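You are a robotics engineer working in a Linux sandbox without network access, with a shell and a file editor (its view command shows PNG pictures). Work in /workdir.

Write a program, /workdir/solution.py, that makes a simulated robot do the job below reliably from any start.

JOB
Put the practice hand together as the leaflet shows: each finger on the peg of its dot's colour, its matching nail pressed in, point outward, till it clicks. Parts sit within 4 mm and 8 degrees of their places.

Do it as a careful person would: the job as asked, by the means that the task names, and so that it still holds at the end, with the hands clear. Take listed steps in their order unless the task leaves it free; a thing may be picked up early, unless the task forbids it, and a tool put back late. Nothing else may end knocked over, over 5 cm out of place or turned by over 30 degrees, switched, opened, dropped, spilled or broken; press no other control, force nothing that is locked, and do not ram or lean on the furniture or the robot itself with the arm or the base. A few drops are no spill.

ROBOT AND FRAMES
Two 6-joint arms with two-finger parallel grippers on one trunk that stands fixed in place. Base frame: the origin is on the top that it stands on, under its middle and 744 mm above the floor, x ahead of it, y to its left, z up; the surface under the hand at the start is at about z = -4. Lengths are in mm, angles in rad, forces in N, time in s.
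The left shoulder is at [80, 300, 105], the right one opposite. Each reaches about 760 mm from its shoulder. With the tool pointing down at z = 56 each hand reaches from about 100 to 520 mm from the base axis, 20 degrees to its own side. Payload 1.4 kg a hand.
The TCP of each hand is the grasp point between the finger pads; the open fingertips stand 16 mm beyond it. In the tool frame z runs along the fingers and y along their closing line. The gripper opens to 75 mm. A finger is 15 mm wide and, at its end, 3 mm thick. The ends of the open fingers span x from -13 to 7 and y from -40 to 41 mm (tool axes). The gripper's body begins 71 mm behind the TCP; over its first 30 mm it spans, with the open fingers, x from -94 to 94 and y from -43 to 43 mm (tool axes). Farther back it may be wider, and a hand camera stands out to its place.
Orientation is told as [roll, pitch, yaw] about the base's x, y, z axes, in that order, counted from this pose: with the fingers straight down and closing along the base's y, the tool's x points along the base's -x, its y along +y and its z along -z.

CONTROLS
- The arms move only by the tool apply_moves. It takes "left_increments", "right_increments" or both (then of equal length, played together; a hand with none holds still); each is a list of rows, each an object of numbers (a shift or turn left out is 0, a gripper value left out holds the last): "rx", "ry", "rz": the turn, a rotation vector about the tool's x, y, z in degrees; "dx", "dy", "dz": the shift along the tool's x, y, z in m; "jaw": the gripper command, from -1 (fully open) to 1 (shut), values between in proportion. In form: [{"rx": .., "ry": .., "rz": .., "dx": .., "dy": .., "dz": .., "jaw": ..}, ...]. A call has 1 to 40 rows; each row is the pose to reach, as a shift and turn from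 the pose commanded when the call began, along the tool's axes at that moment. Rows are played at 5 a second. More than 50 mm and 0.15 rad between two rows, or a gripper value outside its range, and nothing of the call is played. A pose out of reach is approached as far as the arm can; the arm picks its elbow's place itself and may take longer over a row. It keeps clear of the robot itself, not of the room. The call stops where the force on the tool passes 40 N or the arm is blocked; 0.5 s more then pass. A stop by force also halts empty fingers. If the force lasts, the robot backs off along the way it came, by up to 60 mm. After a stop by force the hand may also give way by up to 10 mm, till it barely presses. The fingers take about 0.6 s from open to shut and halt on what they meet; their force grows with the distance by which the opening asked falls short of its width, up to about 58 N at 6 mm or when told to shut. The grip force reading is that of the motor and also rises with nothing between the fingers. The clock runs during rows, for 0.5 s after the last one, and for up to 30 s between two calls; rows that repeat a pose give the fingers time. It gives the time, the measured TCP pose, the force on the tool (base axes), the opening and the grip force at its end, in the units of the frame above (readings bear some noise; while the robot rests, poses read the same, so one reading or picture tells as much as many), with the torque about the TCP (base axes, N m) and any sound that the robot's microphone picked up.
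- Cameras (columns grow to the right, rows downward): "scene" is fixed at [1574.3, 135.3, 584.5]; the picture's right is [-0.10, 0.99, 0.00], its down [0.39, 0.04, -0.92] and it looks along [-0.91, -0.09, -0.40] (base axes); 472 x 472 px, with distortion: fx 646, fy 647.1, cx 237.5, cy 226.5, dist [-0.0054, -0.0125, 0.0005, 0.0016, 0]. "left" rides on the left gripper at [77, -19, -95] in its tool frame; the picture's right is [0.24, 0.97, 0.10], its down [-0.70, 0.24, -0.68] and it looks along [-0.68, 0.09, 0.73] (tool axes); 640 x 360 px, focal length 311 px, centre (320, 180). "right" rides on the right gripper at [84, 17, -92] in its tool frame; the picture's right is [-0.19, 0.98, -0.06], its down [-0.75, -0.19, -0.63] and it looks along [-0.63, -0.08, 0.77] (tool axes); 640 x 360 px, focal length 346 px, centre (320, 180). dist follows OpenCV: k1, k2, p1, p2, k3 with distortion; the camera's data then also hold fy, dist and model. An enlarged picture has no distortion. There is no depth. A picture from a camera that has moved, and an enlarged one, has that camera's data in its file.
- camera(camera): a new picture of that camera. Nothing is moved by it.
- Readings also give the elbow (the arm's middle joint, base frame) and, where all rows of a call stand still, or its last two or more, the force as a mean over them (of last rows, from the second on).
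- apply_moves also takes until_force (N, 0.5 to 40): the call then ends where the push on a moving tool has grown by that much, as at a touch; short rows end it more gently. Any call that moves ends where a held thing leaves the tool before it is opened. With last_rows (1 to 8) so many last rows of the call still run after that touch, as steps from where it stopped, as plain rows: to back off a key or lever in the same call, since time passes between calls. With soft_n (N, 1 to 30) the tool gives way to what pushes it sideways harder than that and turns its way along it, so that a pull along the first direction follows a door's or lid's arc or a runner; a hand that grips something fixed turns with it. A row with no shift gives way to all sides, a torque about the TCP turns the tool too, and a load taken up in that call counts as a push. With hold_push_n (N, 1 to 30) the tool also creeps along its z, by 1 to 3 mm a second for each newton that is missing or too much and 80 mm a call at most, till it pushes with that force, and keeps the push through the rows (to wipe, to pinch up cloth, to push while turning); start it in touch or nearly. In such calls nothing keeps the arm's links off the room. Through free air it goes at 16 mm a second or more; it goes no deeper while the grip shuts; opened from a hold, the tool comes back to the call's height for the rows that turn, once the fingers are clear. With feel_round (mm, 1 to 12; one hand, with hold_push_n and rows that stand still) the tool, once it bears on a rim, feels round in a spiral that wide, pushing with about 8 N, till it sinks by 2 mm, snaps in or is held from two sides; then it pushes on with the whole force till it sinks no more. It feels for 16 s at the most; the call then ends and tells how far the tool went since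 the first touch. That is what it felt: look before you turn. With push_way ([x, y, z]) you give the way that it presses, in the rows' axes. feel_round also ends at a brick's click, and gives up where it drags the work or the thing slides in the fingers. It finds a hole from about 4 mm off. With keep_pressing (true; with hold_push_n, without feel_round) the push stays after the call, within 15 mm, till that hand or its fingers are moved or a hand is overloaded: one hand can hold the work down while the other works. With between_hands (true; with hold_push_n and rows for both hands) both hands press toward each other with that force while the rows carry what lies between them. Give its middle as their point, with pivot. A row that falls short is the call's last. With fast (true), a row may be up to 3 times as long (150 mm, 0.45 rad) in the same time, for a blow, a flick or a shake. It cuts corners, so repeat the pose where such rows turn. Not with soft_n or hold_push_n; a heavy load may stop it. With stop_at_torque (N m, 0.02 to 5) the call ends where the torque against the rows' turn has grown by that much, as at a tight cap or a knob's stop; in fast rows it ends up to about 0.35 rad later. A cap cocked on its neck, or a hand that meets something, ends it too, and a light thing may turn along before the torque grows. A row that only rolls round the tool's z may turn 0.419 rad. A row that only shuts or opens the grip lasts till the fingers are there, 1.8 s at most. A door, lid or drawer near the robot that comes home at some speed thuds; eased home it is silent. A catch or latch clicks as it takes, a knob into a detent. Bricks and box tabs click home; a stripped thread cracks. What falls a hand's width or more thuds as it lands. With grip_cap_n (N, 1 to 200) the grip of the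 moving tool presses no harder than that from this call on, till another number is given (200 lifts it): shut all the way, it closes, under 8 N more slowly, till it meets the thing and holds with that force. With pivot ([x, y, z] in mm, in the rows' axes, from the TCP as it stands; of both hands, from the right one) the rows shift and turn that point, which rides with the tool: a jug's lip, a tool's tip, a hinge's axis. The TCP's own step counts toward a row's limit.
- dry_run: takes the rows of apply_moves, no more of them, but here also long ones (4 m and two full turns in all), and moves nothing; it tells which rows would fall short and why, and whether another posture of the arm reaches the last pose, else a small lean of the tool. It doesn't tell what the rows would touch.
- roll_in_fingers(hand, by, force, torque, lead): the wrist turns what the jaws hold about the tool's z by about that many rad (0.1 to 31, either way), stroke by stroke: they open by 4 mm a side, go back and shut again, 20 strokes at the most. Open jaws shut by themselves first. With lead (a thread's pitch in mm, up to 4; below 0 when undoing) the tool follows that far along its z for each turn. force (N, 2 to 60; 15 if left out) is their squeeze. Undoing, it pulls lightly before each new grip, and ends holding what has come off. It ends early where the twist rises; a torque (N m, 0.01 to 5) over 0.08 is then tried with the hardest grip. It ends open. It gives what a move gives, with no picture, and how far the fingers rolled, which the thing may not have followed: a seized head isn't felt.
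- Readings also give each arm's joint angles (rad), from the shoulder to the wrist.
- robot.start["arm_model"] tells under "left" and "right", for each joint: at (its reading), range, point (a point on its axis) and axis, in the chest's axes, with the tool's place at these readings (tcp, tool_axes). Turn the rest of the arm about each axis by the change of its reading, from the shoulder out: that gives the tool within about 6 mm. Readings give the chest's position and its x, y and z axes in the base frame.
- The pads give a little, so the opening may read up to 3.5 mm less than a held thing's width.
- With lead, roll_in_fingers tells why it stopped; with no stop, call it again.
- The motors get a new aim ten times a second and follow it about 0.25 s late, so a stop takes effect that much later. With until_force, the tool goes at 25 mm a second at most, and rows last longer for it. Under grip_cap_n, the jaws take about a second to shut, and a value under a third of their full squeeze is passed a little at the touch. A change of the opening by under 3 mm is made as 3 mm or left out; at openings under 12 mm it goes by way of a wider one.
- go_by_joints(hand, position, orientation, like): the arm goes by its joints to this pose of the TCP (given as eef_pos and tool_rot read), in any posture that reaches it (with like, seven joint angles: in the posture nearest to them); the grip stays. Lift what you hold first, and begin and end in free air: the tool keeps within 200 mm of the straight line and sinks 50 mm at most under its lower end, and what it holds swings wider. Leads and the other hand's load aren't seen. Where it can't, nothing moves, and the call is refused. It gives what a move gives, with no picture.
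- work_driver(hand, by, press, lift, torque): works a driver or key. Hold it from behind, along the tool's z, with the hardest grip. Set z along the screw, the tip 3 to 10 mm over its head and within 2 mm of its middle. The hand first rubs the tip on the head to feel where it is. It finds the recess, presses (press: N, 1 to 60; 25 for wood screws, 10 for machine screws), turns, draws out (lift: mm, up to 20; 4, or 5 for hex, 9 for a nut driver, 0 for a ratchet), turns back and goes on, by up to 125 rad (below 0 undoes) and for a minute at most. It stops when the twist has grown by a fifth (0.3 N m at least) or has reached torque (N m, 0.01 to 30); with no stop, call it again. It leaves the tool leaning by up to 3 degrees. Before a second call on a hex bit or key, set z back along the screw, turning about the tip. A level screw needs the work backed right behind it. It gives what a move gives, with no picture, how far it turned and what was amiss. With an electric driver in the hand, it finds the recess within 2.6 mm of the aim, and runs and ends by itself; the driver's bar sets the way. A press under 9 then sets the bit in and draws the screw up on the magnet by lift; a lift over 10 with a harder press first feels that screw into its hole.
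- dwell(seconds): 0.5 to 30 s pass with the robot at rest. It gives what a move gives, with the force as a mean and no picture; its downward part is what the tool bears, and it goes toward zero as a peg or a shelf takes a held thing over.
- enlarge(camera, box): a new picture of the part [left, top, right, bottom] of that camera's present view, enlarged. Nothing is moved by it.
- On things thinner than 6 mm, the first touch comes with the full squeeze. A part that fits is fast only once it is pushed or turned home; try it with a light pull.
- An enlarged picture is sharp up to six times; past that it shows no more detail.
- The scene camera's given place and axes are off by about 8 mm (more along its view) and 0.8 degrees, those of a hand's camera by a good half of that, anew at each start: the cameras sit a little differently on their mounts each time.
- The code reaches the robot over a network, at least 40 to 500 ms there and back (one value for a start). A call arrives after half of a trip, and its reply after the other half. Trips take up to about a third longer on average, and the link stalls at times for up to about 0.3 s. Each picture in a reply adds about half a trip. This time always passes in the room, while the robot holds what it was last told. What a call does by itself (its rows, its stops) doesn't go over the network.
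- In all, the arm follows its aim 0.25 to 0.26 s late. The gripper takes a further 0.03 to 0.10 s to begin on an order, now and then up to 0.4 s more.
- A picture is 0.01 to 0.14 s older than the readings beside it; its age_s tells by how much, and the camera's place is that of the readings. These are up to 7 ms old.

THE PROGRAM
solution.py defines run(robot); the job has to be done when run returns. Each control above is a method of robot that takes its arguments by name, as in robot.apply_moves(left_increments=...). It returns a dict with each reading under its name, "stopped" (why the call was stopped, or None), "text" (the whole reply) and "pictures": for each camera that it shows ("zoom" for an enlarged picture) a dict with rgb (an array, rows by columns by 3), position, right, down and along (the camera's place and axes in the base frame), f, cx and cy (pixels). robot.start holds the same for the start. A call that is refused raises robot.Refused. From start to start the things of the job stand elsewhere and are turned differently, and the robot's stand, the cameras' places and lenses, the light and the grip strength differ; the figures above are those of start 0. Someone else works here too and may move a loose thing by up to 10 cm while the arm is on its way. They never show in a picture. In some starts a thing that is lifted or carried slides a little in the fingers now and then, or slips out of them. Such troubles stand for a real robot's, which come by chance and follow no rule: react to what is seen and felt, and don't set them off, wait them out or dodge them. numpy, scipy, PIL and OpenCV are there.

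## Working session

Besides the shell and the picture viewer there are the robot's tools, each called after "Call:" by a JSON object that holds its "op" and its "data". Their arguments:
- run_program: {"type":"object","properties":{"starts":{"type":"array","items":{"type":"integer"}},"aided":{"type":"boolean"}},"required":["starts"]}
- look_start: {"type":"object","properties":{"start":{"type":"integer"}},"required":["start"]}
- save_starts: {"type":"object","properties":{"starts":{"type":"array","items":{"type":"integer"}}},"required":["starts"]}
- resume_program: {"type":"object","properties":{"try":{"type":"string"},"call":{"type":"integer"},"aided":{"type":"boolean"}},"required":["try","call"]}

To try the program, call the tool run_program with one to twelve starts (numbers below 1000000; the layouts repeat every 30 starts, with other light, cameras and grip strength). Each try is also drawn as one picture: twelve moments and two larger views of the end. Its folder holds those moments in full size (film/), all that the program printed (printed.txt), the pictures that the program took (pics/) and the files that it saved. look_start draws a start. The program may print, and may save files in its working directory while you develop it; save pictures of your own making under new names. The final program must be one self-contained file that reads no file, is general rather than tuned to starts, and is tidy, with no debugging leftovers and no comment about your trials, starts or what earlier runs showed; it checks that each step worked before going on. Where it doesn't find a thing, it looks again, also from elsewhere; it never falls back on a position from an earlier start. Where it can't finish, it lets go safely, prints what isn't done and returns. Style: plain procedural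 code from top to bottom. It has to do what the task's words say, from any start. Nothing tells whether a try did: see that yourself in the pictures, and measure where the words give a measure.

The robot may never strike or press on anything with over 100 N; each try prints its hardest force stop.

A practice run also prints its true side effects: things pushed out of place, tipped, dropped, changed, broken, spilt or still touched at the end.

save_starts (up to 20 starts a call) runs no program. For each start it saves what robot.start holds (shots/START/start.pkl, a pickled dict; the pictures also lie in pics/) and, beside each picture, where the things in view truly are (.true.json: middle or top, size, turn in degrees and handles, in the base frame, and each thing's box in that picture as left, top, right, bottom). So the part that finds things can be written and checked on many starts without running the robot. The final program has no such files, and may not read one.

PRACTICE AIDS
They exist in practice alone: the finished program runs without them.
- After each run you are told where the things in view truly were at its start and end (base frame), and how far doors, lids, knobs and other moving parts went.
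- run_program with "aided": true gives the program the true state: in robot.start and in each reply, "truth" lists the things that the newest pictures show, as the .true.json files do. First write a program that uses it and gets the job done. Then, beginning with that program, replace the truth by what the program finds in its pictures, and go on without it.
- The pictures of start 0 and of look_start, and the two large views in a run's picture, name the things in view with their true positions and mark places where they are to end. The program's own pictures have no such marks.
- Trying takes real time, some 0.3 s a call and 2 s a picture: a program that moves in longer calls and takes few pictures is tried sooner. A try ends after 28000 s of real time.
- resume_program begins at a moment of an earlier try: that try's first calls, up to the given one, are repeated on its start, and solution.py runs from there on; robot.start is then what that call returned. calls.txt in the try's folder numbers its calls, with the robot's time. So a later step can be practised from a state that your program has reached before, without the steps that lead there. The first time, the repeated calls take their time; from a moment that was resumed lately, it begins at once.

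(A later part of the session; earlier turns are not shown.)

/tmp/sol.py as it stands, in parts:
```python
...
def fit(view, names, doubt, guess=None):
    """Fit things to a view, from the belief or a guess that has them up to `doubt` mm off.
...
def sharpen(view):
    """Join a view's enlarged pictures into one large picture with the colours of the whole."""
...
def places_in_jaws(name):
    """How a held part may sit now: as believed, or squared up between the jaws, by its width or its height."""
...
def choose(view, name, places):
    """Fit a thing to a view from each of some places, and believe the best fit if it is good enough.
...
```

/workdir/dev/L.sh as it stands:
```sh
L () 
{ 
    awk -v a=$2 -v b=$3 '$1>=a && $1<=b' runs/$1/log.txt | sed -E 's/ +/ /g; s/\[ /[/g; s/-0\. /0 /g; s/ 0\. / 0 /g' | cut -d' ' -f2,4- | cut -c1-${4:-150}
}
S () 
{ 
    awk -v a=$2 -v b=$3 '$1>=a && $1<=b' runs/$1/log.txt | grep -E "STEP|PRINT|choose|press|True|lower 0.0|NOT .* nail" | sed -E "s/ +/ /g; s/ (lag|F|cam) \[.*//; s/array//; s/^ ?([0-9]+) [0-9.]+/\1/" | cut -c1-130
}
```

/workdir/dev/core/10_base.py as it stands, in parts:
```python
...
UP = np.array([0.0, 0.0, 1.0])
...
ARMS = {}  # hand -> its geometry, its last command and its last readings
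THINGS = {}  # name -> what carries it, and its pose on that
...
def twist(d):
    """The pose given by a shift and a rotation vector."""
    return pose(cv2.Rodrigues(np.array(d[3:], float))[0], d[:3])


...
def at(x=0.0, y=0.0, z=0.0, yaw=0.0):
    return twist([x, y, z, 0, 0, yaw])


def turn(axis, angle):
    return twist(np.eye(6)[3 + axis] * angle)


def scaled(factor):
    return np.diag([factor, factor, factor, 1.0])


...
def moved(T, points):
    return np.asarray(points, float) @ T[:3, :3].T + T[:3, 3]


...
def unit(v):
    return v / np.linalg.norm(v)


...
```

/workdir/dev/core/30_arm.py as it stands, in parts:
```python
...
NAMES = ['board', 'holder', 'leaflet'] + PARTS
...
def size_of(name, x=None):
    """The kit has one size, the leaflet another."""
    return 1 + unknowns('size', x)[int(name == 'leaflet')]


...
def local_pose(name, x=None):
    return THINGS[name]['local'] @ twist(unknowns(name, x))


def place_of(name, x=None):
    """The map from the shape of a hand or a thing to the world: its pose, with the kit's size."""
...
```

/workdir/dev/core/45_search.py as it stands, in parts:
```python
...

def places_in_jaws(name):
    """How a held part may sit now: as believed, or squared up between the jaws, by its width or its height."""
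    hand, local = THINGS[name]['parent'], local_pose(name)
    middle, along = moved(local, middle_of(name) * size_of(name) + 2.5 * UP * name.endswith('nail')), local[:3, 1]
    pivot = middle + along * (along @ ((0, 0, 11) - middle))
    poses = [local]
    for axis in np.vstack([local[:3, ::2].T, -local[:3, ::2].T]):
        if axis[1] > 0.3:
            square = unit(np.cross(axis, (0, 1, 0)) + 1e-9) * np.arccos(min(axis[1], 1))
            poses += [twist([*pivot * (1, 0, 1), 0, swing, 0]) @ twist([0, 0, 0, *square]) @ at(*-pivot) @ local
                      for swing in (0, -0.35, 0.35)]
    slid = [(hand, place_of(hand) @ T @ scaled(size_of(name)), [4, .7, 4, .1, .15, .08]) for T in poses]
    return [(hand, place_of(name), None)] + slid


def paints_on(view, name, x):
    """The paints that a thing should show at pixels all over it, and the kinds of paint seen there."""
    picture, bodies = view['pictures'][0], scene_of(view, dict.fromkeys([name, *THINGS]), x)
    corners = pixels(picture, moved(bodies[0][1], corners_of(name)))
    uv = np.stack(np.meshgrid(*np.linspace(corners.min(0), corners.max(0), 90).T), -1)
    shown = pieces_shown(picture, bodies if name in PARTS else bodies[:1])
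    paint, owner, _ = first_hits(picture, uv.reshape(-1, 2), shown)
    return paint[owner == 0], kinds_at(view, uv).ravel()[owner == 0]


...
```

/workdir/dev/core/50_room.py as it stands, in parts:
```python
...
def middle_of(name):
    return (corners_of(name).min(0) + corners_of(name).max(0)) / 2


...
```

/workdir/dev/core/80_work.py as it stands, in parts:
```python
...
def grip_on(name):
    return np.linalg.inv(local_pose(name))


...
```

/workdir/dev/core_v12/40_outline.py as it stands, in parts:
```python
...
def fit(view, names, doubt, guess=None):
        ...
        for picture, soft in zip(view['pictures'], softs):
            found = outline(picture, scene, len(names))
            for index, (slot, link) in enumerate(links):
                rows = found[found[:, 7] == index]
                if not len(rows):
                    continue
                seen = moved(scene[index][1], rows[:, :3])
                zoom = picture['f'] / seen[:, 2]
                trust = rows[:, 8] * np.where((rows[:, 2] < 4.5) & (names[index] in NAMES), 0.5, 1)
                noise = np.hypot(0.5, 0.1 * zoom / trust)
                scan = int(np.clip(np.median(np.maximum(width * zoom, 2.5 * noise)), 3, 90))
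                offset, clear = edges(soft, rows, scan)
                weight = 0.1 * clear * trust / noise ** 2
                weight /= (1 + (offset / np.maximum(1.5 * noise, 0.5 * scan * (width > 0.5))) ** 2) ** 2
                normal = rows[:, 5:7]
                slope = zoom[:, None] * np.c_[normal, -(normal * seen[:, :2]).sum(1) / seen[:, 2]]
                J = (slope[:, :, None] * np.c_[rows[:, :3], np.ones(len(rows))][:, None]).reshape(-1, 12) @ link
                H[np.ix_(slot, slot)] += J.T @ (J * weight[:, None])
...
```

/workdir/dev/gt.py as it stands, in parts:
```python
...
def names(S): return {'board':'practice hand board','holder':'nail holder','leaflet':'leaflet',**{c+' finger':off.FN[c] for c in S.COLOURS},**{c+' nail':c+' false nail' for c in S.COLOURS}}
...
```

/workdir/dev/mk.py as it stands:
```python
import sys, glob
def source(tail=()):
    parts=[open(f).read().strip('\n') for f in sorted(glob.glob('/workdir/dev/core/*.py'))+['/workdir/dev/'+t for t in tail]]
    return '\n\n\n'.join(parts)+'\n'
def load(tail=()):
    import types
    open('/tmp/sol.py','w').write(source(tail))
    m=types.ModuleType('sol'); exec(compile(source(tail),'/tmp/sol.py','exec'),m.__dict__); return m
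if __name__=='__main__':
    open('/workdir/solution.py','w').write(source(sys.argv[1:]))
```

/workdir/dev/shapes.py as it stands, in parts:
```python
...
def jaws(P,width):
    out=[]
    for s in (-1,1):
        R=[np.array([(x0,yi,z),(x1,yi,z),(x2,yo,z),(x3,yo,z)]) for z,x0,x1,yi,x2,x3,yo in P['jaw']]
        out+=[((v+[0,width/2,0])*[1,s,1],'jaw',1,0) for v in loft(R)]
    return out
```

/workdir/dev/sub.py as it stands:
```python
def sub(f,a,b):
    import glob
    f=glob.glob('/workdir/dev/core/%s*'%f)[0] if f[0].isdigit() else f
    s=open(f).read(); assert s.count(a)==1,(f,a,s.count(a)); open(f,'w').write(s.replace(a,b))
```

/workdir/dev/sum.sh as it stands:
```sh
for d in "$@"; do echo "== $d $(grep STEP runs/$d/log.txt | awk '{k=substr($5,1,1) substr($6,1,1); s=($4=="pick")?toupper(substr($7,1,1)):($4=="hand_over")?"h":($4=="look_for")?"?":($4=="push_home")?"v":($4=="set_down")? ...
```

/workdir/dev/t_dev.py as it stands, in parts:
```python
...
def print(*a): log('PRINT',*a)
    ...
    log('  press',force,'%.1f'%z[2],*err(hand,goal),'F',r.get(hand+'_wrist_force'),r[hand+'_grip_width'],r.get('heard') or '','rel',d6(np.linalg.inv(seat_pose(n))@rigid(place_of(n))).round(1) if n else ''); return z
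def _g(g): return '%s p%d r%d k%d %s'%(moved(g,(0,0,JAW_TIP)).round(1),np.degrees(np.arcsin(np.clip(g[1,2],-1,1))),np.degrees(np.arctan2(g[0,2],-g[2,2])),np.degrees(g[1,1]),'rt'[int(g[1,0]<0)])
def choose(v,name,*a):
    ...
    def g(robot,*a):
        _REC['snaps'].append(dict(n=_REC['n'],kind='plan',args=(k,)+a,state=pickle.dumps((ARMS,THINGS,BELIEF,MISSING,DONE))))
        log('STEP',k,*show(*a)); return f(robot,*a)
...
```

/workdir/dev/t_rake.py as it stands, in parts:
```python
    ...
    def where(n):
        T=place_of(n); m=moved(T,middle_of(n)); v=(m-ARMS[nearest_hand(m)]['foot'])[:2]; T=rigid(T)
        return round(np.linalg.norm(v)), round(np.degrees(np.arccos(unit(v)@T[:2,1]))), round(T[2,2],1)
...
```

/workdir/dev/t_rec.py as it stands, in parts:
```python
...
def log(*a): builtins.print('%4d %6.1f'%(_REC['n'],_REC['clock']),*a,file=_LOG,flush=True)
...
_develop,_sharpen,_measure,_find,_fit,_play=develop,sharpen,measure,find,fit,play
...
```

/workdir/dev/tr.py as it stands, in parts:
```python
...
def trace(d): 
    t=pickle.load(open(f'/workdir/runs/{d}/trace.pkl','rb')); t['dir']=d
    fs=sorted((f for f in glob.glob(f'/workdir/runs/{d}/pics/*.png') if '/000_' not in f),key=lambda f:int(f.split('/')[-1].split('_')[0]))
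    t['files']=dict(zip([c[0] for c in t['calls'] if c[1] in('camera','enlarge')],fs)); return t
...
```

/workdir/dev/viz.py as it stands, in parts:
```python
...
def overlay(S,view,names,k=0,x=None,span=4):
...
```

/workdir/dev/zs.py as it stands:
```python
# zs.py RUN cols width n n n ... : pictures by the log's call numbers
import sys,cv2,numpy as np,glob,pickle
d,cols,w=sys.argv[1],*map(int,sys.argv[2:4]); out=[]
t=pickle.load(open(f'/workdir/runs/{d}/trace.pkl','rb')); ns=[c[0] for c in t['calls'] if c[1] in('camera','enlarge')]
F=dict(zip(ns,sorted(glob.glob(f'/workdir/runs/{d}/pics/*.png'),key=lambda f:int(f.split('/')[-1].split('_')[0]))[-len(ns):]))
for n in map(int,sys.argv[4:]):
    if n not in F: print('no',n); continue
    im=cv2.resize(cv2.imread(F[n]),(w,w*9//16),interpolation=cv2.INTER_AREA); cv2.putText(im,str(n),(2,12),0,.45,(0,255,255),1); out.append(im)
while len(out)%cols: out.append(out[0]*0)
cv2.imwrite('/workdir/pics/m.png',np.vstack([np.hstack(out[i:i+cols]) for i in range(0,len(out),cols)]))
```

```bash
cd /workdir/dev && cat > tj.py <<'EOF'
# in-jaw hypotheses on all stored views
import mk,glob,pickle,numpy as np,cv2,sys,os,viz
np.set_printoptions(precision=1,suppress=True,linewidth=200)
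S=mk.load()
g_=lambda g:'%s p%d r%d k%d'%(S.moved(g,(0,0,S.JAW_TIP)).round(1),np.degrees(np.arcsin(np.clip(g[1,2],-1,1))),np.degrees(np.arctan2(g[0,2],-g[2,2])),np.degrees(g[1,1]))
if not os.path.exists('/tmp/jaws.pkl'):
    C=[]
    for d in sorted(glob.glob('/workdir/runs/0[34]*')):
        if not os.path.exists(d+'/trace.pkl') or 'choose' not in open(d+'/log.txt').read(): continue
        t=pickle.load(open(d+'/trace.pkl','rb')); ns=[c[0] for c in t['calls'] if c[1] in('camera','enlarge')]
        F=dict(zip(ns,sorted(glob.glob(d+'/pics/*.png'),key=lambda f:int(f.split('/')[-1].split('_')[0]))[-len(ns):]))
        if len(F)<len(ns): continue
        for s in t['snaps']:
            if s['kind']=='choose':
                try: ps=[dict(p,rgb=cv2.imread(F[int(p['file'].split('_')[0])])[...,::-1].copy()) for p in s['view']['pictures']]
                except Exception as e: continue
                C.append((d.split('/')[-1],s['n'],s['args'],s['state'],s['view']['hand'],ps))
    pickle.dump(C,open('/tmp/jaws.pkl','wb'))
ims=[]
for i,(d,n,name,state,hand,ps) in enumerate(pickle.load(open('/tmp/jaws.pkl','rb'))):
    if sys.argv[1:] and str(i) not in sys.argv[1:] or 'nail' not in name: continue
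    for D,v in zip((S.ARMS,S.THINGS,S.BELIEF,S.MISSING,S.DONE),pickle.loads(state)): D.clear(); D.update(v)
    v=S.sharpen(dict(hand=hand,pictures=list(ps))); g0=g_(S.grip_on(name))
    r=S.choose(v,name,S.places_in_jaws(name)); sh=S.fit(v,[name],.4)[2].get(name,0)
    print(i,d[:3],d[9:],n,name[:2],'op',S.ARMS[hand]['opening'],g0,'=>',g_(S.grip_on(name)) if r else 'NONE','%d'%(100*sh),flush=True)
    im=viz.overlay(S,dict(hand=hand,pictures=ps),[name],1)[:,140:500]; im=cv2.resize(im,(240,240),interpolation=cv2.INTER_AREA); cv2.putText(im,str(i),(2,14),0,.5,(0,255,255),1); ims.append(im)
c=min(6,len(ims))
while len(ims)%c: ims.append(ims[0]*0)
cv2.imwrite('/workdir/pics/m.png',np.vstack([np.hstack(ims[i:i+c]) for i in range(0,len(ims),c)]))
EOF
OMP_NUM_THREADS=1 python3 tj.py | sed -E 's/ +/ /g; s/\[ /[/g'
```

```text
0 031 172 97 re op 2.7 [-0.7 -14. 4.6] p0 r20 k0 => [3.1 -18.2 7.5] p0 r95 k-2 75
1 031 172 101 re op 2.7 [3.1 -18.2 7.5] p0 r95 k-2 => [3.6 -17.9 8.4] p0 r99 k-1 82
2 031 172 166 re op 4.0 [-1.2 -2.3 9.9] p0 r10 k0 => NONE 0
3 031 172 232 re op 2.7 [0.1 -10.6 6.3] p89 r-52 k0 => [2.4 -11. 6.7] p73 r-89 k0 70
4 031 172 236 re op 2.7 [2.4 -11. 6.7] p73 r-89 k0 => [2.1 -11. 6.7] p74 r-89 k0 54
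5 031 172 289 re op 15.1 [-0.3 -2.6 6. ] p-14 r-3 k0 => [-0.3 -2.7 6. ] p-14 r-3 k0 100
6 034 172 31 te op 13.2 [0.1 -2.2 5.4] p0 r0 k0 => [-0.2 -1.8 7.5] p9 r0 k0 82
7 034 172 497 bl op 2.7 [1.1 -11. 6.2] p89 r19 k0 => [1.5 -10.5 6.8] p88 r-89 k0 69
8 034 172 538 bl op 12.6 [-0.7 -2.4 4.1] p-8 r-12 k-1 => [0.2 -3. 5. ] p-9 r-1 k-1 100
9 034 172 671 ye op 12.8 [-0.3 -2.1 5.6] p0 r0 k1 => [-0.2 -2.1 5.5] p0 r1 k1 100
10 034 172 887 pu op 11.3 [-1.6 -2.3 7.1] p-9 r-24 k16 => [0.1 -3.5 5.5] p-8 r0 k-1 79
11 034 172 1043 re op 15.1 [-0.8 -2. 5.4] p0 r0 k0 => [0.1 -0.9 3.6] p13 r0 k3 59
12 034 172 1046 re op 15.1 [0.1 -0.9 3.6] p13 r0 k3 => [0.2 -0.5 4.1] p0 r-2 k0 89
49 036 196 728 ye op 2.9 [-0.2 -11.2 7. ] p89 r-17 k0 => [-0.3 -11.3 6.6] p88 r-175 k-1 59
50 036 196 795 ye op 12.6 [-0.7 -2.9 4.4] p-7 r-23 k0 => [-0.7 -2.9 4.4] p-7 r-22 k0 85
51 036 196 855 ye op 2.6 [-1.5 0.1 9.9] p-7 r20 k0 => [-0.6 -2.9 6.6] p-5 r88 k-1 74
52 036 196 899 ye op 7.8 [0.2 -2.8 4.1] p-8 r20 k0 => [5.6 1.3 5.6] p11 r93 k2 51
53 036 196 902 ye op 7.8 [5.6 1.3 5.6] p11 r93 k2 => [6.9 2.2 4.2] p9 r88 k0 38
54 036 196 997 ye op 2.9 [-0.5 -11.5 6.6] p89 r-156 k0 => [-2.1 -8. 6.7] p70 r94 k-1 55
55 036 196 1053 ye op 7.9 [3. -4.4 5.3] p-7 r96 k0 => [2.9 -4.5 5.2] p-7 r96 k0 87
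56 036 196 1127 ye op 12.6 [0.8 -3.2 4.1] p-7 r23 k0 => [0.8 -3.2 4.1] p-7 r23 k0 85
57 036 196 1316 re op 15.5 [-0.1 -2.9 4.7] p0 r-2 k0 => [-0.1 -3. 4.7] p0 r-2 k0 97
64 036 201 593 ye op 2.9 [0.5 -10.9 6.2] p89 r9 k0 => [0. -10.3 6.1] p89 r159 k0 50
65 036 201 599 ye op 2.9 [0. -10.3 6.1] p89 r159 k0 => [0.3 -10.3 6.3] p89 r18 k0 63
67 036 202 476 bl op 12.7 [0.1 -1.3 6.2] p-1 r1 k0 => [0.1 -1.2 6. ] p0 r1 k0 96
85 040 220 508 bl op 13.7 [-0.3 -3.3 6.2] p32 r0 k0 => [-0.2 -3.4 6.2] p32 r0 k0 63
95 040 224 1506 re op 3.5 [-1.5 -12.7 7.9] p89 r-119 k0 => [-1.4 -12.6 7.6] p89 r178 k0 69
96 040 224 1512 re op 3.5 [-1.4 -12.6 7.6] p89 r178 k0 => [-1.4 -12.6 7.6] p89 r158 k0 67
97 040 226 683 bl op 2.8 [-0. -10.8 7. ] p89 r172 k0 => [-1.5 -7.6 7. ] p70 r86 k1 77
98 040 226 727 bl op 7.5 [2.6 -1.1 5.2] p-7 r20 k0 => NONE 3
99 040 226 806 bl op 12.0 [0.6 -2.9 4.7] p-7 r26 k0 => [0.6 -3. 4.6] p-7 r26 k0 96
100 040 226 849 bl op 8.0 [2. -3.1 5. ] p-8 r31 k0 => [13. 5.8 4.4] p13 r90 k-3 66
101 040 226 853 bl op 8.0 [13. 5.8 4.4] p13 r90 k-3 => [14.6 5.5 3.3] p10 r87 k-3 64
102 040 226 893 bl op 12.5 [0.2 -3. 5.3] p-8 r19 k0 => [0.2 -3. 5.2] p-8 r18 k0 100
108 042 224 112 re op 17.3 [0.2 -17.1 8.5] p-8 r179 k0 => [0.1 -17.1 8.6] p-8 r179 k1 70
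109 044 321 250 re op 2.4 [0. -2.1 5.7] p-24 r179 k0 => NONE 8
110 044 321 293 re op 2.4 [-4.5 -3.4 5.2] p-7 r-177 k-7 => [-4.5 -3.5 5.2] p-8 r-177 k-7 85
111 044 321 460 re op 14.7 [0.4 -2.5 7.2] p-7 r179 k0 => [-2.4 -0.1 10.3] p-4 r-175 k-10 58
112 044 321 463 re op 14.7 [-2.4 -0.1 10.3] p-4 r-175 k-10 => [-2.8 -1.2 8.9] p-5 r-175 k-9 62
113 044 321 488 re op 14.7 [-0.5 -2.3 7.9] p-8 r-179 k0 => [-3. -1.4 7.5] p-6 r-173 k-7 73
114 045 321 251 re op 2.8 [-0.2 -13. 6. ] p89 r-158 k0 => [-0.9 -12.5 6.6] p89 r-10 k0 78
115 045 321 257 re op 2.8 [-0.9 -12.5 6.6] p89 r-10 k0 => [-2.1 -9.8 6.9] p70 r85 k1 86
116 045 321 260 re op 2.8 [-2.1 -9.8 6.9] p70 r85 k1 => [-2. -9.6 6.9] p70 r84 k1 54
117 046 220 169 bl op 13.7 [-0.3 -3.3 3.7] p44 r-179 k0 => [0. -3.3 4.5] p44 r-176 k1 55
118 046 220 172 bl op 13.7 [0. -3.3 4.5] p44 r-176 k1 => [0. -2.7 4. ] p48 r-175 k1 66
119 046 220 572 bl op 8.6 [1.2 -3.2 3.5] p-8 r31 k0 => [-1.1 -6.6 6. ] p-1 r89 k0 96
120 046 220 613 bl op 8.3 [2.8 -2.7 6.1] p-8 r97 k0 => [2.8 -2.7 6.1] p-7 r97 k0 93
121 046 220 643 bl op 3.2 [0.3 -12.2 8.2] p89 r160 k0 => [0.5 -9.1 7.7] p73 r79 k3 77
122 046 220 683 bl op 8.6 [2.1 -3. 5.8] p-8 r31 k0 => [13. 5.4 5.5] p6 r90 k-2 84
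123 046 220 723 bl op 9.4 [-0.5 -2. 6. ] p-9 r24 k16 => NONE 16
124 046 220 762 bl op 8.3 [2.5 -1.9 5.7] p-7 r20 k0 => NONE 5
125 046 220 800 bl op 9.0 [2.7 -3.7 5.4] p-8 r102 k0 => [2.8 -3.7 5.4] p-8 r102 k0 81
126 046 220 804 bl op 8.6 [2.8 -3.7 5.4] p-8 r102 k0 => NONE 28
```

```bash
cd /workdir/dev && OMP_NUM_THREADS=1 python3 tj.py 3 54 97 115 121 2 52 98 100 109 122 123 124 126 111 117 120 125 >/dev/null
```

```text
(no output)
```

View /workdir/pics/m.png

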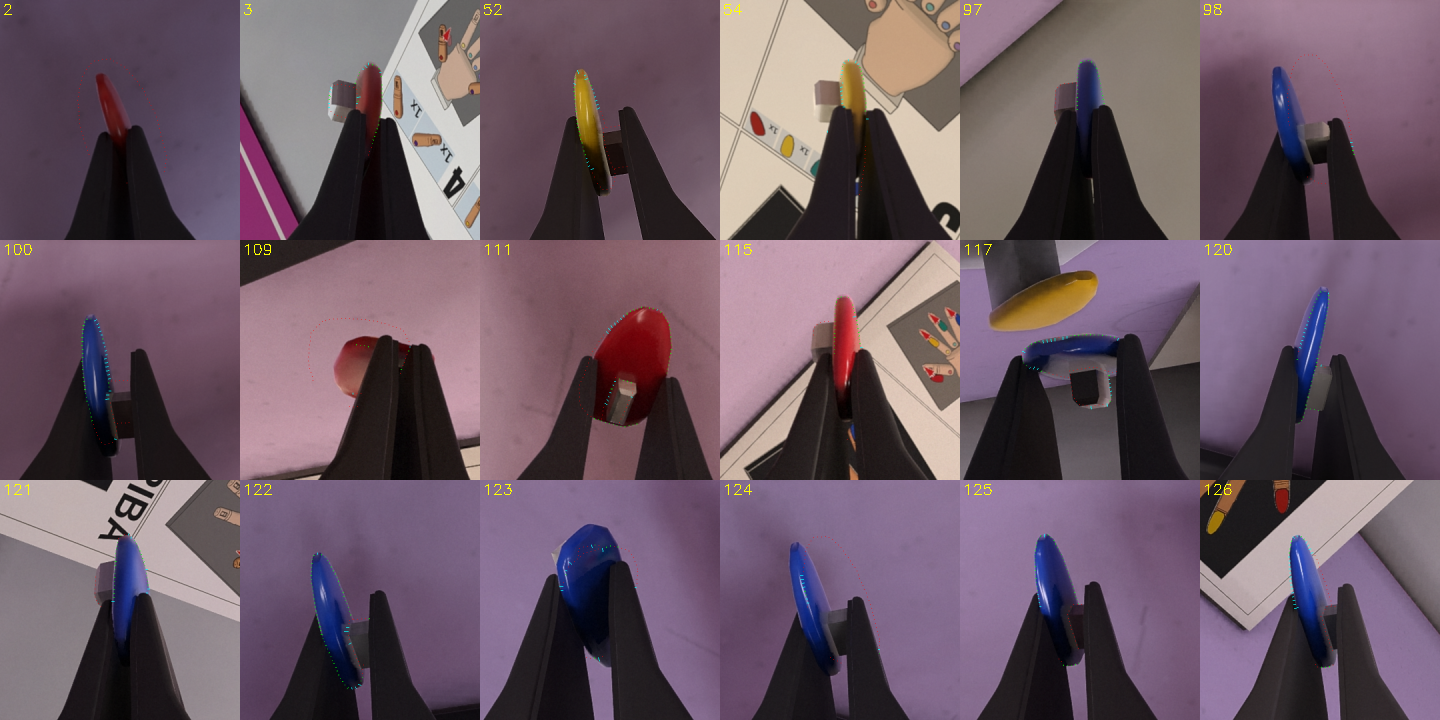

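```bash
cd /workdir/dev && python3 - <<'EOF'
from sub import sub
sub('45', """    middle, along = moved(local, middle_of(name) * size_of(name) + 2.5 * UP * name.endswith('nail')), local[:3, 1]
""", """    by_shell = name.endswith('nail') and not 6 < ARMS[hand]['opening'] < 10
    middle, along = moved(local, middle_of(name) * size_of(name) + 2.5 * UP * by_shell), local[:3, 1]
""")
s=open('tj.py').read()
s=s.replace("ims=[]\n","ims=[]\n_fit=S.fit; SH=[]\ndef fit(*a):\n    r=_fit(*a); SH.append(int(100*r[2].get(a[1][0],0))); return r\nS.fit=fit\n").replace("'%d'%(100*sh),flush=True)","SH,flush=True); SH.clear()")
open('tj.py','w').write(s)
EOF
OMP_NUM_THREADS=1 python3 tj.py 0 2 3 4 6 7 8 10 11 12 49 51 52 54 55 64 65 95 96 97 98 100 109 111 113 114 115 117 119 120 121 122 123 124 125 126 | sed -E 's/ +/ /g; s/\[ /[/g; s/,//g' | cut -d' ' -f1,7-
```

```text
0 2.7 [-0.7 -14. 4.6] p0 r20 k0 => [3.1 -18.2 7.5] p0 r95 k-2 [22 24 24 22 11 79 68 68 75]
2 4.0 [-1.2 -2.3 9.9] p0 r10 k0 => NONE [3 3 4 4 8 0]
3 2.7 [0.1 -10.6 6.3] p89 r-52 k0 => [2.4 -11. 6.7] p73 r-89 k0 [46 57 60 72 64 70]
4 2.7 [2.4 -11. 6.7] p73 r-89 k0 => [2.1 -11. 6.7] p74 r-89 k0 [58 53 55 13 47 54]
6 13.2 [0.1 -2.2 5.4] p0 r0 k0 => [-0.2 -1.8 7.5] p9 r0 k0 [66 76 80 36 42 82]
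7 2.7 [1.1 -11. 6.2] p89 r19 k0 => [1.5 -10.5 6.8] p88 r-89 k0 [68 58 74 57 33 69]
8 12.6 [-0.7 -2.4 4.1] p-8 r-12 k-1 => [0.2 -3. 5. ] p-9 r-1 k-1 [90 93 97 57 80 100]
10 11.3 [-1.6 -2.3 7.1] p-9 r-24 k16 => [0.1 -3.5 5.5] p-8 r0 k-1 [20 29 39 3 8 83 71 73 79]
11 15.1 [-0.8 -2. 5.4] p0 r0 k0 => [0.1 -0.9 3.6] p13 r0 k3 [29 54 54 16 64 59]
12 15.1 [0.1 -0.9 3.6] p13 r0 k3 => [0.2 -0.5 4.1] p0 r-2 k0 [57 80 87 89 35 89]
49 2.9 [-0.2 -11.2 7. ] p89 r-17 k0 => [-0.3 -11.3 6.6] p88 r-175 k-1 [62 62 60 50 28 59]
51 2.6 [-1.5 0.1 9.9] p-7 r20 k0 => [-0.6 -2.9 6.6] p-5 r88 k-1 [1 2 2 4 4 66 38 59 74]
52 7.8 [0.2 -2.8 4.1] p-8 r20 k0 => [2.4 -4.8 3.6] p-5 r87 k0 [24 17 24 26 17 71 60 67 67]
54 2.9 [-0.5 -11.5 6.6] p89 r-156 k0 => [-2.1 -8. 6.7] p70 r94 k-1 [49 47 52 52 57 55]
55 7.9 [3. -4.4 5.3] p-7 r96 k0 => [2.9 -4.5 5.2] p-7 r96 k0 [87 92 82 82 74 87]
64 2.9 [0.5 -10.9 6.2] p89 r9 k0 => [0. -10.3 6.1] p89 r159 k0 [42 50 51 28 41 50]
65 2.9 [0. -10.3 6.1] p89 r159 k0 => [0.3 -10.3 6.3] p89 r18 k0 [62 62 67 65 50 63]
95 3.5 [-1.5 -12.7 7.9] p89 r-119 k0 => [-1.4 -12.6 7.6] p89 r178 k0 [70 75 75 60 38 69]
96 3.5 [-1.4 -12.6 7.6] p89 r178 k0 => [-1.4 -12.6 7.6] p89 r158 k0 [69 64 55 38 29 67]
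97 2.8 [-0. -10.8 7. ] p89 r172 k0 => [-1.5 -7.6 7. ] p70 r86 k1 [68 60 69 68 81 77]
98 7.5 [2.6 -1.1 5.2] p-7 r20 k0 => [6.8 -1.8 2.6] p-6 r83 k3 [29 25 28 30 37 61 42 41 58]
100 8.0 [2. -3.1 5. ] p-8 r31 k0 => [9.3 -3.5 3.1] p-5 r91 k-3 [28 32 17 27 19 77 54 69 77]
109 2.4 [0. -2.1 5.7] p-24 r179 k0 => NONE [30 29 23 20 35 8]
111 14.7 [0.4 -2.5 7.2] p-7 r179 k0 => [-2.4 -0.1 10.3] p-4 r-175 k-10 [40 34 37 12 62 58]
113 14.7 [-0.5 -2.3 7.9] p-8 r-179 k0 => [-3. -1.4 7.5] p-6 r-173 k-7 [57 67 65 32 35 73]
114 2.8 [-0.2 -13. 6. ] p89 r-158 k0 => [-0.9 -12.5 6.6] p89 r-10 k0 [66 60 64 54 31 78]
115 2.8 [-0.9 -12.5 6.6] p89 r-10 k0 => [-2.1 -9.8 6.9] p70 r85 k1 [51 71 74 40 85 86]
117 13.7 [-0.3 -3.3 3.7] p44 r-179 k0 => [0. -3.3 4.5] p44 r-176 k1 [55 54 58 37 35 55]
119 8.6 [1.2 -3.2 3.5] p-8 r31 k0 => [3.4 -5.1 4.9] p-4 r89 k-2 [8 14 17 18 16 97 87 95 97]
120 8.3 [2.8 -2.7 6.1] p-8 r97 k0 => [2.8 -2.7 6.1] p-7 r97 k0 [93 91 81 74 84 93]
121 3.2 [0.3 -12.2 8.2] p89 r160 k0 => [0.5 -9.1 7.7] p73 r79 k3 [59 79 78 82 83 77]
122 8.6 [2.1 -3. 5.8] p-8 r31 k0 => [9. 1.3 2.3] p6 r82 k-3 [28 37 36 38 11 44 39 58 70]
123 9.4 [-0.5 -2. 6. ] p-9 r24 k16 => [3.8 -6.5 3.1] p8 r59 k0 [24 20 30 35 23 73 76 63 62]
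124 8.3 [2.5 -1.9 5.7] p-7 r20 k0 => [4.4 2.4 3.2] p10 r84 k-3 [34 35 42 36 35 26 40 69 59]
125 9.0 [2.7 -3.7 5.4] p-8 r102 k0 => [2.8 -3.7 5.4] p-8 r102 k0 [81 81 82 46 40 81]
126 8.6 [2.8 -3.7 5.4] p-8 r102 k0 => [4.8 -0.5 3.7] p11 r83 k-4 [34 24 42 40 63 68]
```

```bash
cd /workdir && python3 dev/zs.py 046_start220 4 420 637 643 237 243 && . dev/L.sh && L 046_start220 628 643 && L 046_start220 230 265 | grep measure
```

```text
no 637
631 lower 0.0 +1 [0.3 -0.4 0 ] [0. -0.3 -0.1] lag [6. 0 5. -1. -4. 3.]
636 measure r bln:72 cam [0 0 -0.] [-0.3 0.3 0.7 1.5 -0.3 0.1]
637 STEP hand_over blue nail right [0.3 -12.2 8.2] p89 r160 k0 r -> [0. -2.6 7. ] p-8 r0 k0 t [536. -119. 134.]
643 measure r bln:60 NOT blue nail cam [0. 0 0.] [0 0 0. 0 0. 0.]
643 choose blue nail True [0.5 -9.1 7.7] p73 r79 k3 r
643 PRINT the blue nail has slid in the jaws
643 STEP set_down blue nail right [0.5 -9.1 7.7] p73 r79 k3 r [370. -269. 6. -13. 73. -54.]
237 measure r bln:74 cam [0. 0 -0.] [0.8 -0.6 -0.3 -0.7 1. -0.1]
243 measure r bln:80 cam [0. 0 -0.] [0.1 0 0.1 0.2 -1. 0.2]
248 measure l bln:92 cam [-0.2 0 0.1] [-1.6 -0.6 1.2 0 0.4 0.1]
253 measure l bln:93 cam [0 0 0.] [0.1 -0.4 0.8 0 0.2 -0.3]
265 measure l bln:98 cam [0. 0 0.] [0.4 0.3 -0.2 -1.2 0 -0.7]
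```

View /workdir/pics/m.png

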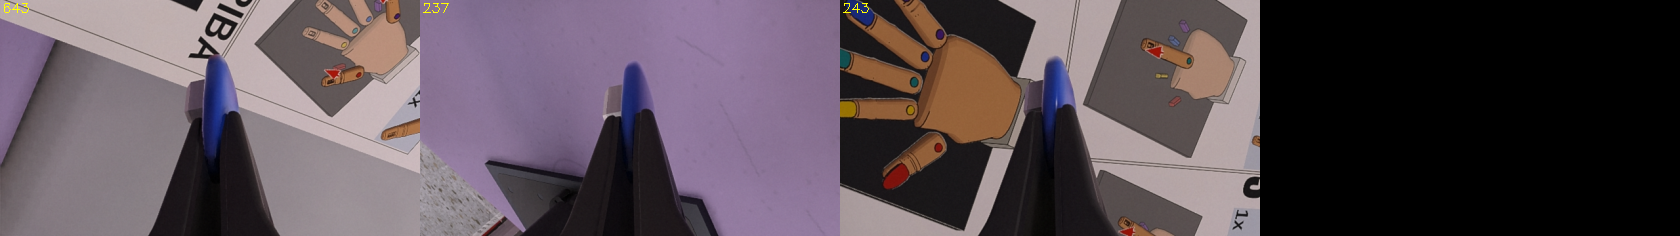

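```bash
cd /workdir/dev && python3 - <<'EOF'
from sub import sub
s=open('core/45_search.py').read()
old=s[s.index('def places_in_jaws'):s.index('def paints_on')]
new='''def places_in_jaws(name):
    """How a held part may sit now: as believed, or squared up between the jaws, by its width or its height.

    A nail that is held by its height, with or without its tab, shows edge-on, where a swing cannot be told.
    """
    hand, local = THINGS[name]['parent'], local_pose(name)
    opening, along = ARMS[hand]['opening'], local[:3, 1]
    middle = moved(local, middle_of(name) * size_of(name) + 2.5 * UP * (name.endswith('nail') and not 6 < opening < 10))
    pivot = middle + along * (along @ ((0, 0, 11) - middle))
    changes = [at(z=z) for z in (0, -3)] if opening < 10 else [turn(1, swing) for swing in (0, -0.35, 0.35)]
    poses = [local]
    for axis in np.vstack([local[:3, ::2].T, -local[:3, ::2].T]):
        if axis[1] > (-0.1 if opening < 10 else 0.3):
            square = twist([0, 0, 0, *unit(np.cross(axis, (0, 1, 0)) + 1e-9) * np.arccos(min(axis[1], 1))])
            poses += [at(*pivot * (1, 0, 1)) @ change @ square @ at(*-pivot) @ local for change in changes]
    spread = [2, .4, 3, .05, .05, .1] if opening < 10 else [4, .7, 4, .1, .15, .08]
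    return [(hand, place_of(name), None)] + [(hand, place_of(hand) @ T @ scaled(size_of(name)), spread) for T in poses]


'''
sub('45',old,new)
sub('40',"""                trust = rows[:, 8] * np.where((rows[:, 2] < 4.5) & (names[index] in NAMES), 0.5, 1)
""","""                underside = rows[:, 2] < (5.2 if names[index].endswith('nail') else 4.5)
                trust = rows[:, 8] * np.where(underside & (names[index] in NAMES), 0.5, 1)
""")
EOF
OMP_NUM_THREADS=1 python3 tj.py 0 2 3 7 49 51 52 54 55 64 65 95 96 97 98 100 109 114 115 119 120 121 122 123 124 125 126 | sed -E 's/ +/ /g; s/\[ /[/g; s/,//g' | cut -d' ' -f1,7-
```

```text
0 2.7 [-0.7 -14. 4.6] p0 r20 k0 => [4.5 -18.2 7.9] p0 r92 k0 [23 24 13 6 59 62 55]
2 4.0 [-1.2 -2.3 9.9] p0 r10 k0 => [-3.3 -2.8 6.7] p0 r89 k4 [3 5 0 1 54 38 48]
3 2.7 [0.1 -10.6 6.3] p89 r-52 k0 => [-0.4 -9.7 6.7] p89 r-142 k0 [52 54 17 12 66 61 12 18 66]
7 2.7 [1.1 -11. 6.2] p89 r19 k0 => [0.9 -10.9 6.6] p89 r-30 k0 [73 72 18 7 64 68 12 13 64]
49 2.9 [-0.2 -11.2 7. ] p89 r-17 k0 => [-0.3 -11.3 6.6] p88 r-176 k-1 [56 59 17 14 56 56 18 17 54]
51 2.6 [-1.5 0.1 9.9] p-7 r20 k0 => [-0.5 -2.3 6.9] p-6 r90 k0 [7 8 1 7 72 65 70]
52 7.8 [0.2 -2.8 4.1] p-8 r20 k0 => [5. -4.1 4.2] p-7 r90 k0 [24 15 21 11 53 55 57]
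54 2.9 [-0.5 -11.5 6.6] p89 r-156 k0 => [-0.5 -11.5 6.6] p89 r-169 k0 [54 53 11 10 56 58 6 3 54]
55 7.9 [3. -4.4 5.3] p-7 r96 k0 => [2.7 -4.8 5.2] p-7 r96 k0 [81 89 8 16 73 68 89]
64 2.9 [0.5 -10.9 6.2] p89 r9 k0 => [0.4 -10.8 6.4] p89 r-1 k0 [55 49 7 5 42 46 7 5 49]
65 2.9 [0. -10.3 6.1] p89 r159 k0 => [1.6 -8.3 6.7] p89 r7 k0 [62 62 5 2 59 69 4 7 67]
95 3.5 [-1.5 -12.7 7.9] p89 r-119 k0 => [-1.1 -12.2 7.9] p89 r-145 k0 [69 78 16 12 13 12 61 60 78]
96 3.5 [-1.4 -12.6 7.6] p89 r178 k0 => [-1.4 -12.6 7.6] p89 r156 k0 [72 76 0 3 1 1 65 58 66]
97 2.8 [-0. -10.8 7. ] p89 r172 k0 => [-0.1 -10.7 7. ] p89 r173 k0 [62 59 10 8 58 61 3 8 66]
98 7.5 [2.6 -1.1 5.2] p-7 r20 k0 => [4.4 -2. 4. ] p-7 r91 k6 [29 9 27 29 54 54 55]
100 8.0 [2. -3.1 5. ] p-8 r31 k0 => [8.1 -5.3 4.1] p-8 r90 k2 [28 32 27 13 43 51 50]
109 2.4 [0. -2.1 5.7] p-24 r179 k0 => NONE [27 31 22 9 31 17 11 39 7]
114 2.8 [-0.2 -13. 6. ] p89 r-158 k0 => [-1.1 -12.7 6.6] p89 r-75 k0 [39 63 13 11 70 62 23 12 77]
115 2.8 [-0.9 -12.5 6.6] p89 r-10 k0 => [0.1 -12.7 6.6] p89 r162 k0 [58 73 12 11 69 69 4 7 70]
119 8.6 [1.2 -3.2 3.5] p-8 r31 k0 => [3.9 -5.2 4.9] p-7 r90 k-2 [8 5 15 12 94 88 94]
120 8.3 [2.8 -2.7 6.1] p-8 r97 k0 => [2.7 -2.7 6.2] p-8 r97 k0 [91 91 14 10 67 57 91]
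121 3.2 [0.3 -12.2 8.2] p89 r160 k0 => [1.7 -11.1 7.2] p89 r153 k0 [42 77 8 7 79 79 18 7 79]
122 8.6 [2.1 -3. 5.8] p-8 r31 k0 => [8. -3. 4.3] p-7 r91 k1 [28 31 35 35 79 73 75]
123 9.4 [-0.5 -2. 6. ] p-9 r24 k16 => NONE [8 15 22 21 32 38 11]
124 8.3 [2.5 -1.9 5.7] p-7 r20 k0 => [5. -1.1 4.4] p-7 r90 k1 [34 39 43 25 73 75 74]
125 9.0 [2.7 -3.7 5.4] p-8 r102 k0 => [2.8 -3.7 5.4] p-8 r102 k0 [86 88 44 38 43 41 86]
126 8.6 [2.8 -3.7 5.4] p-8 r102 k0 => [3.2 -3.1 4.7] p-7 r91 k-1 [39 55 28 17 96 93 95]
```

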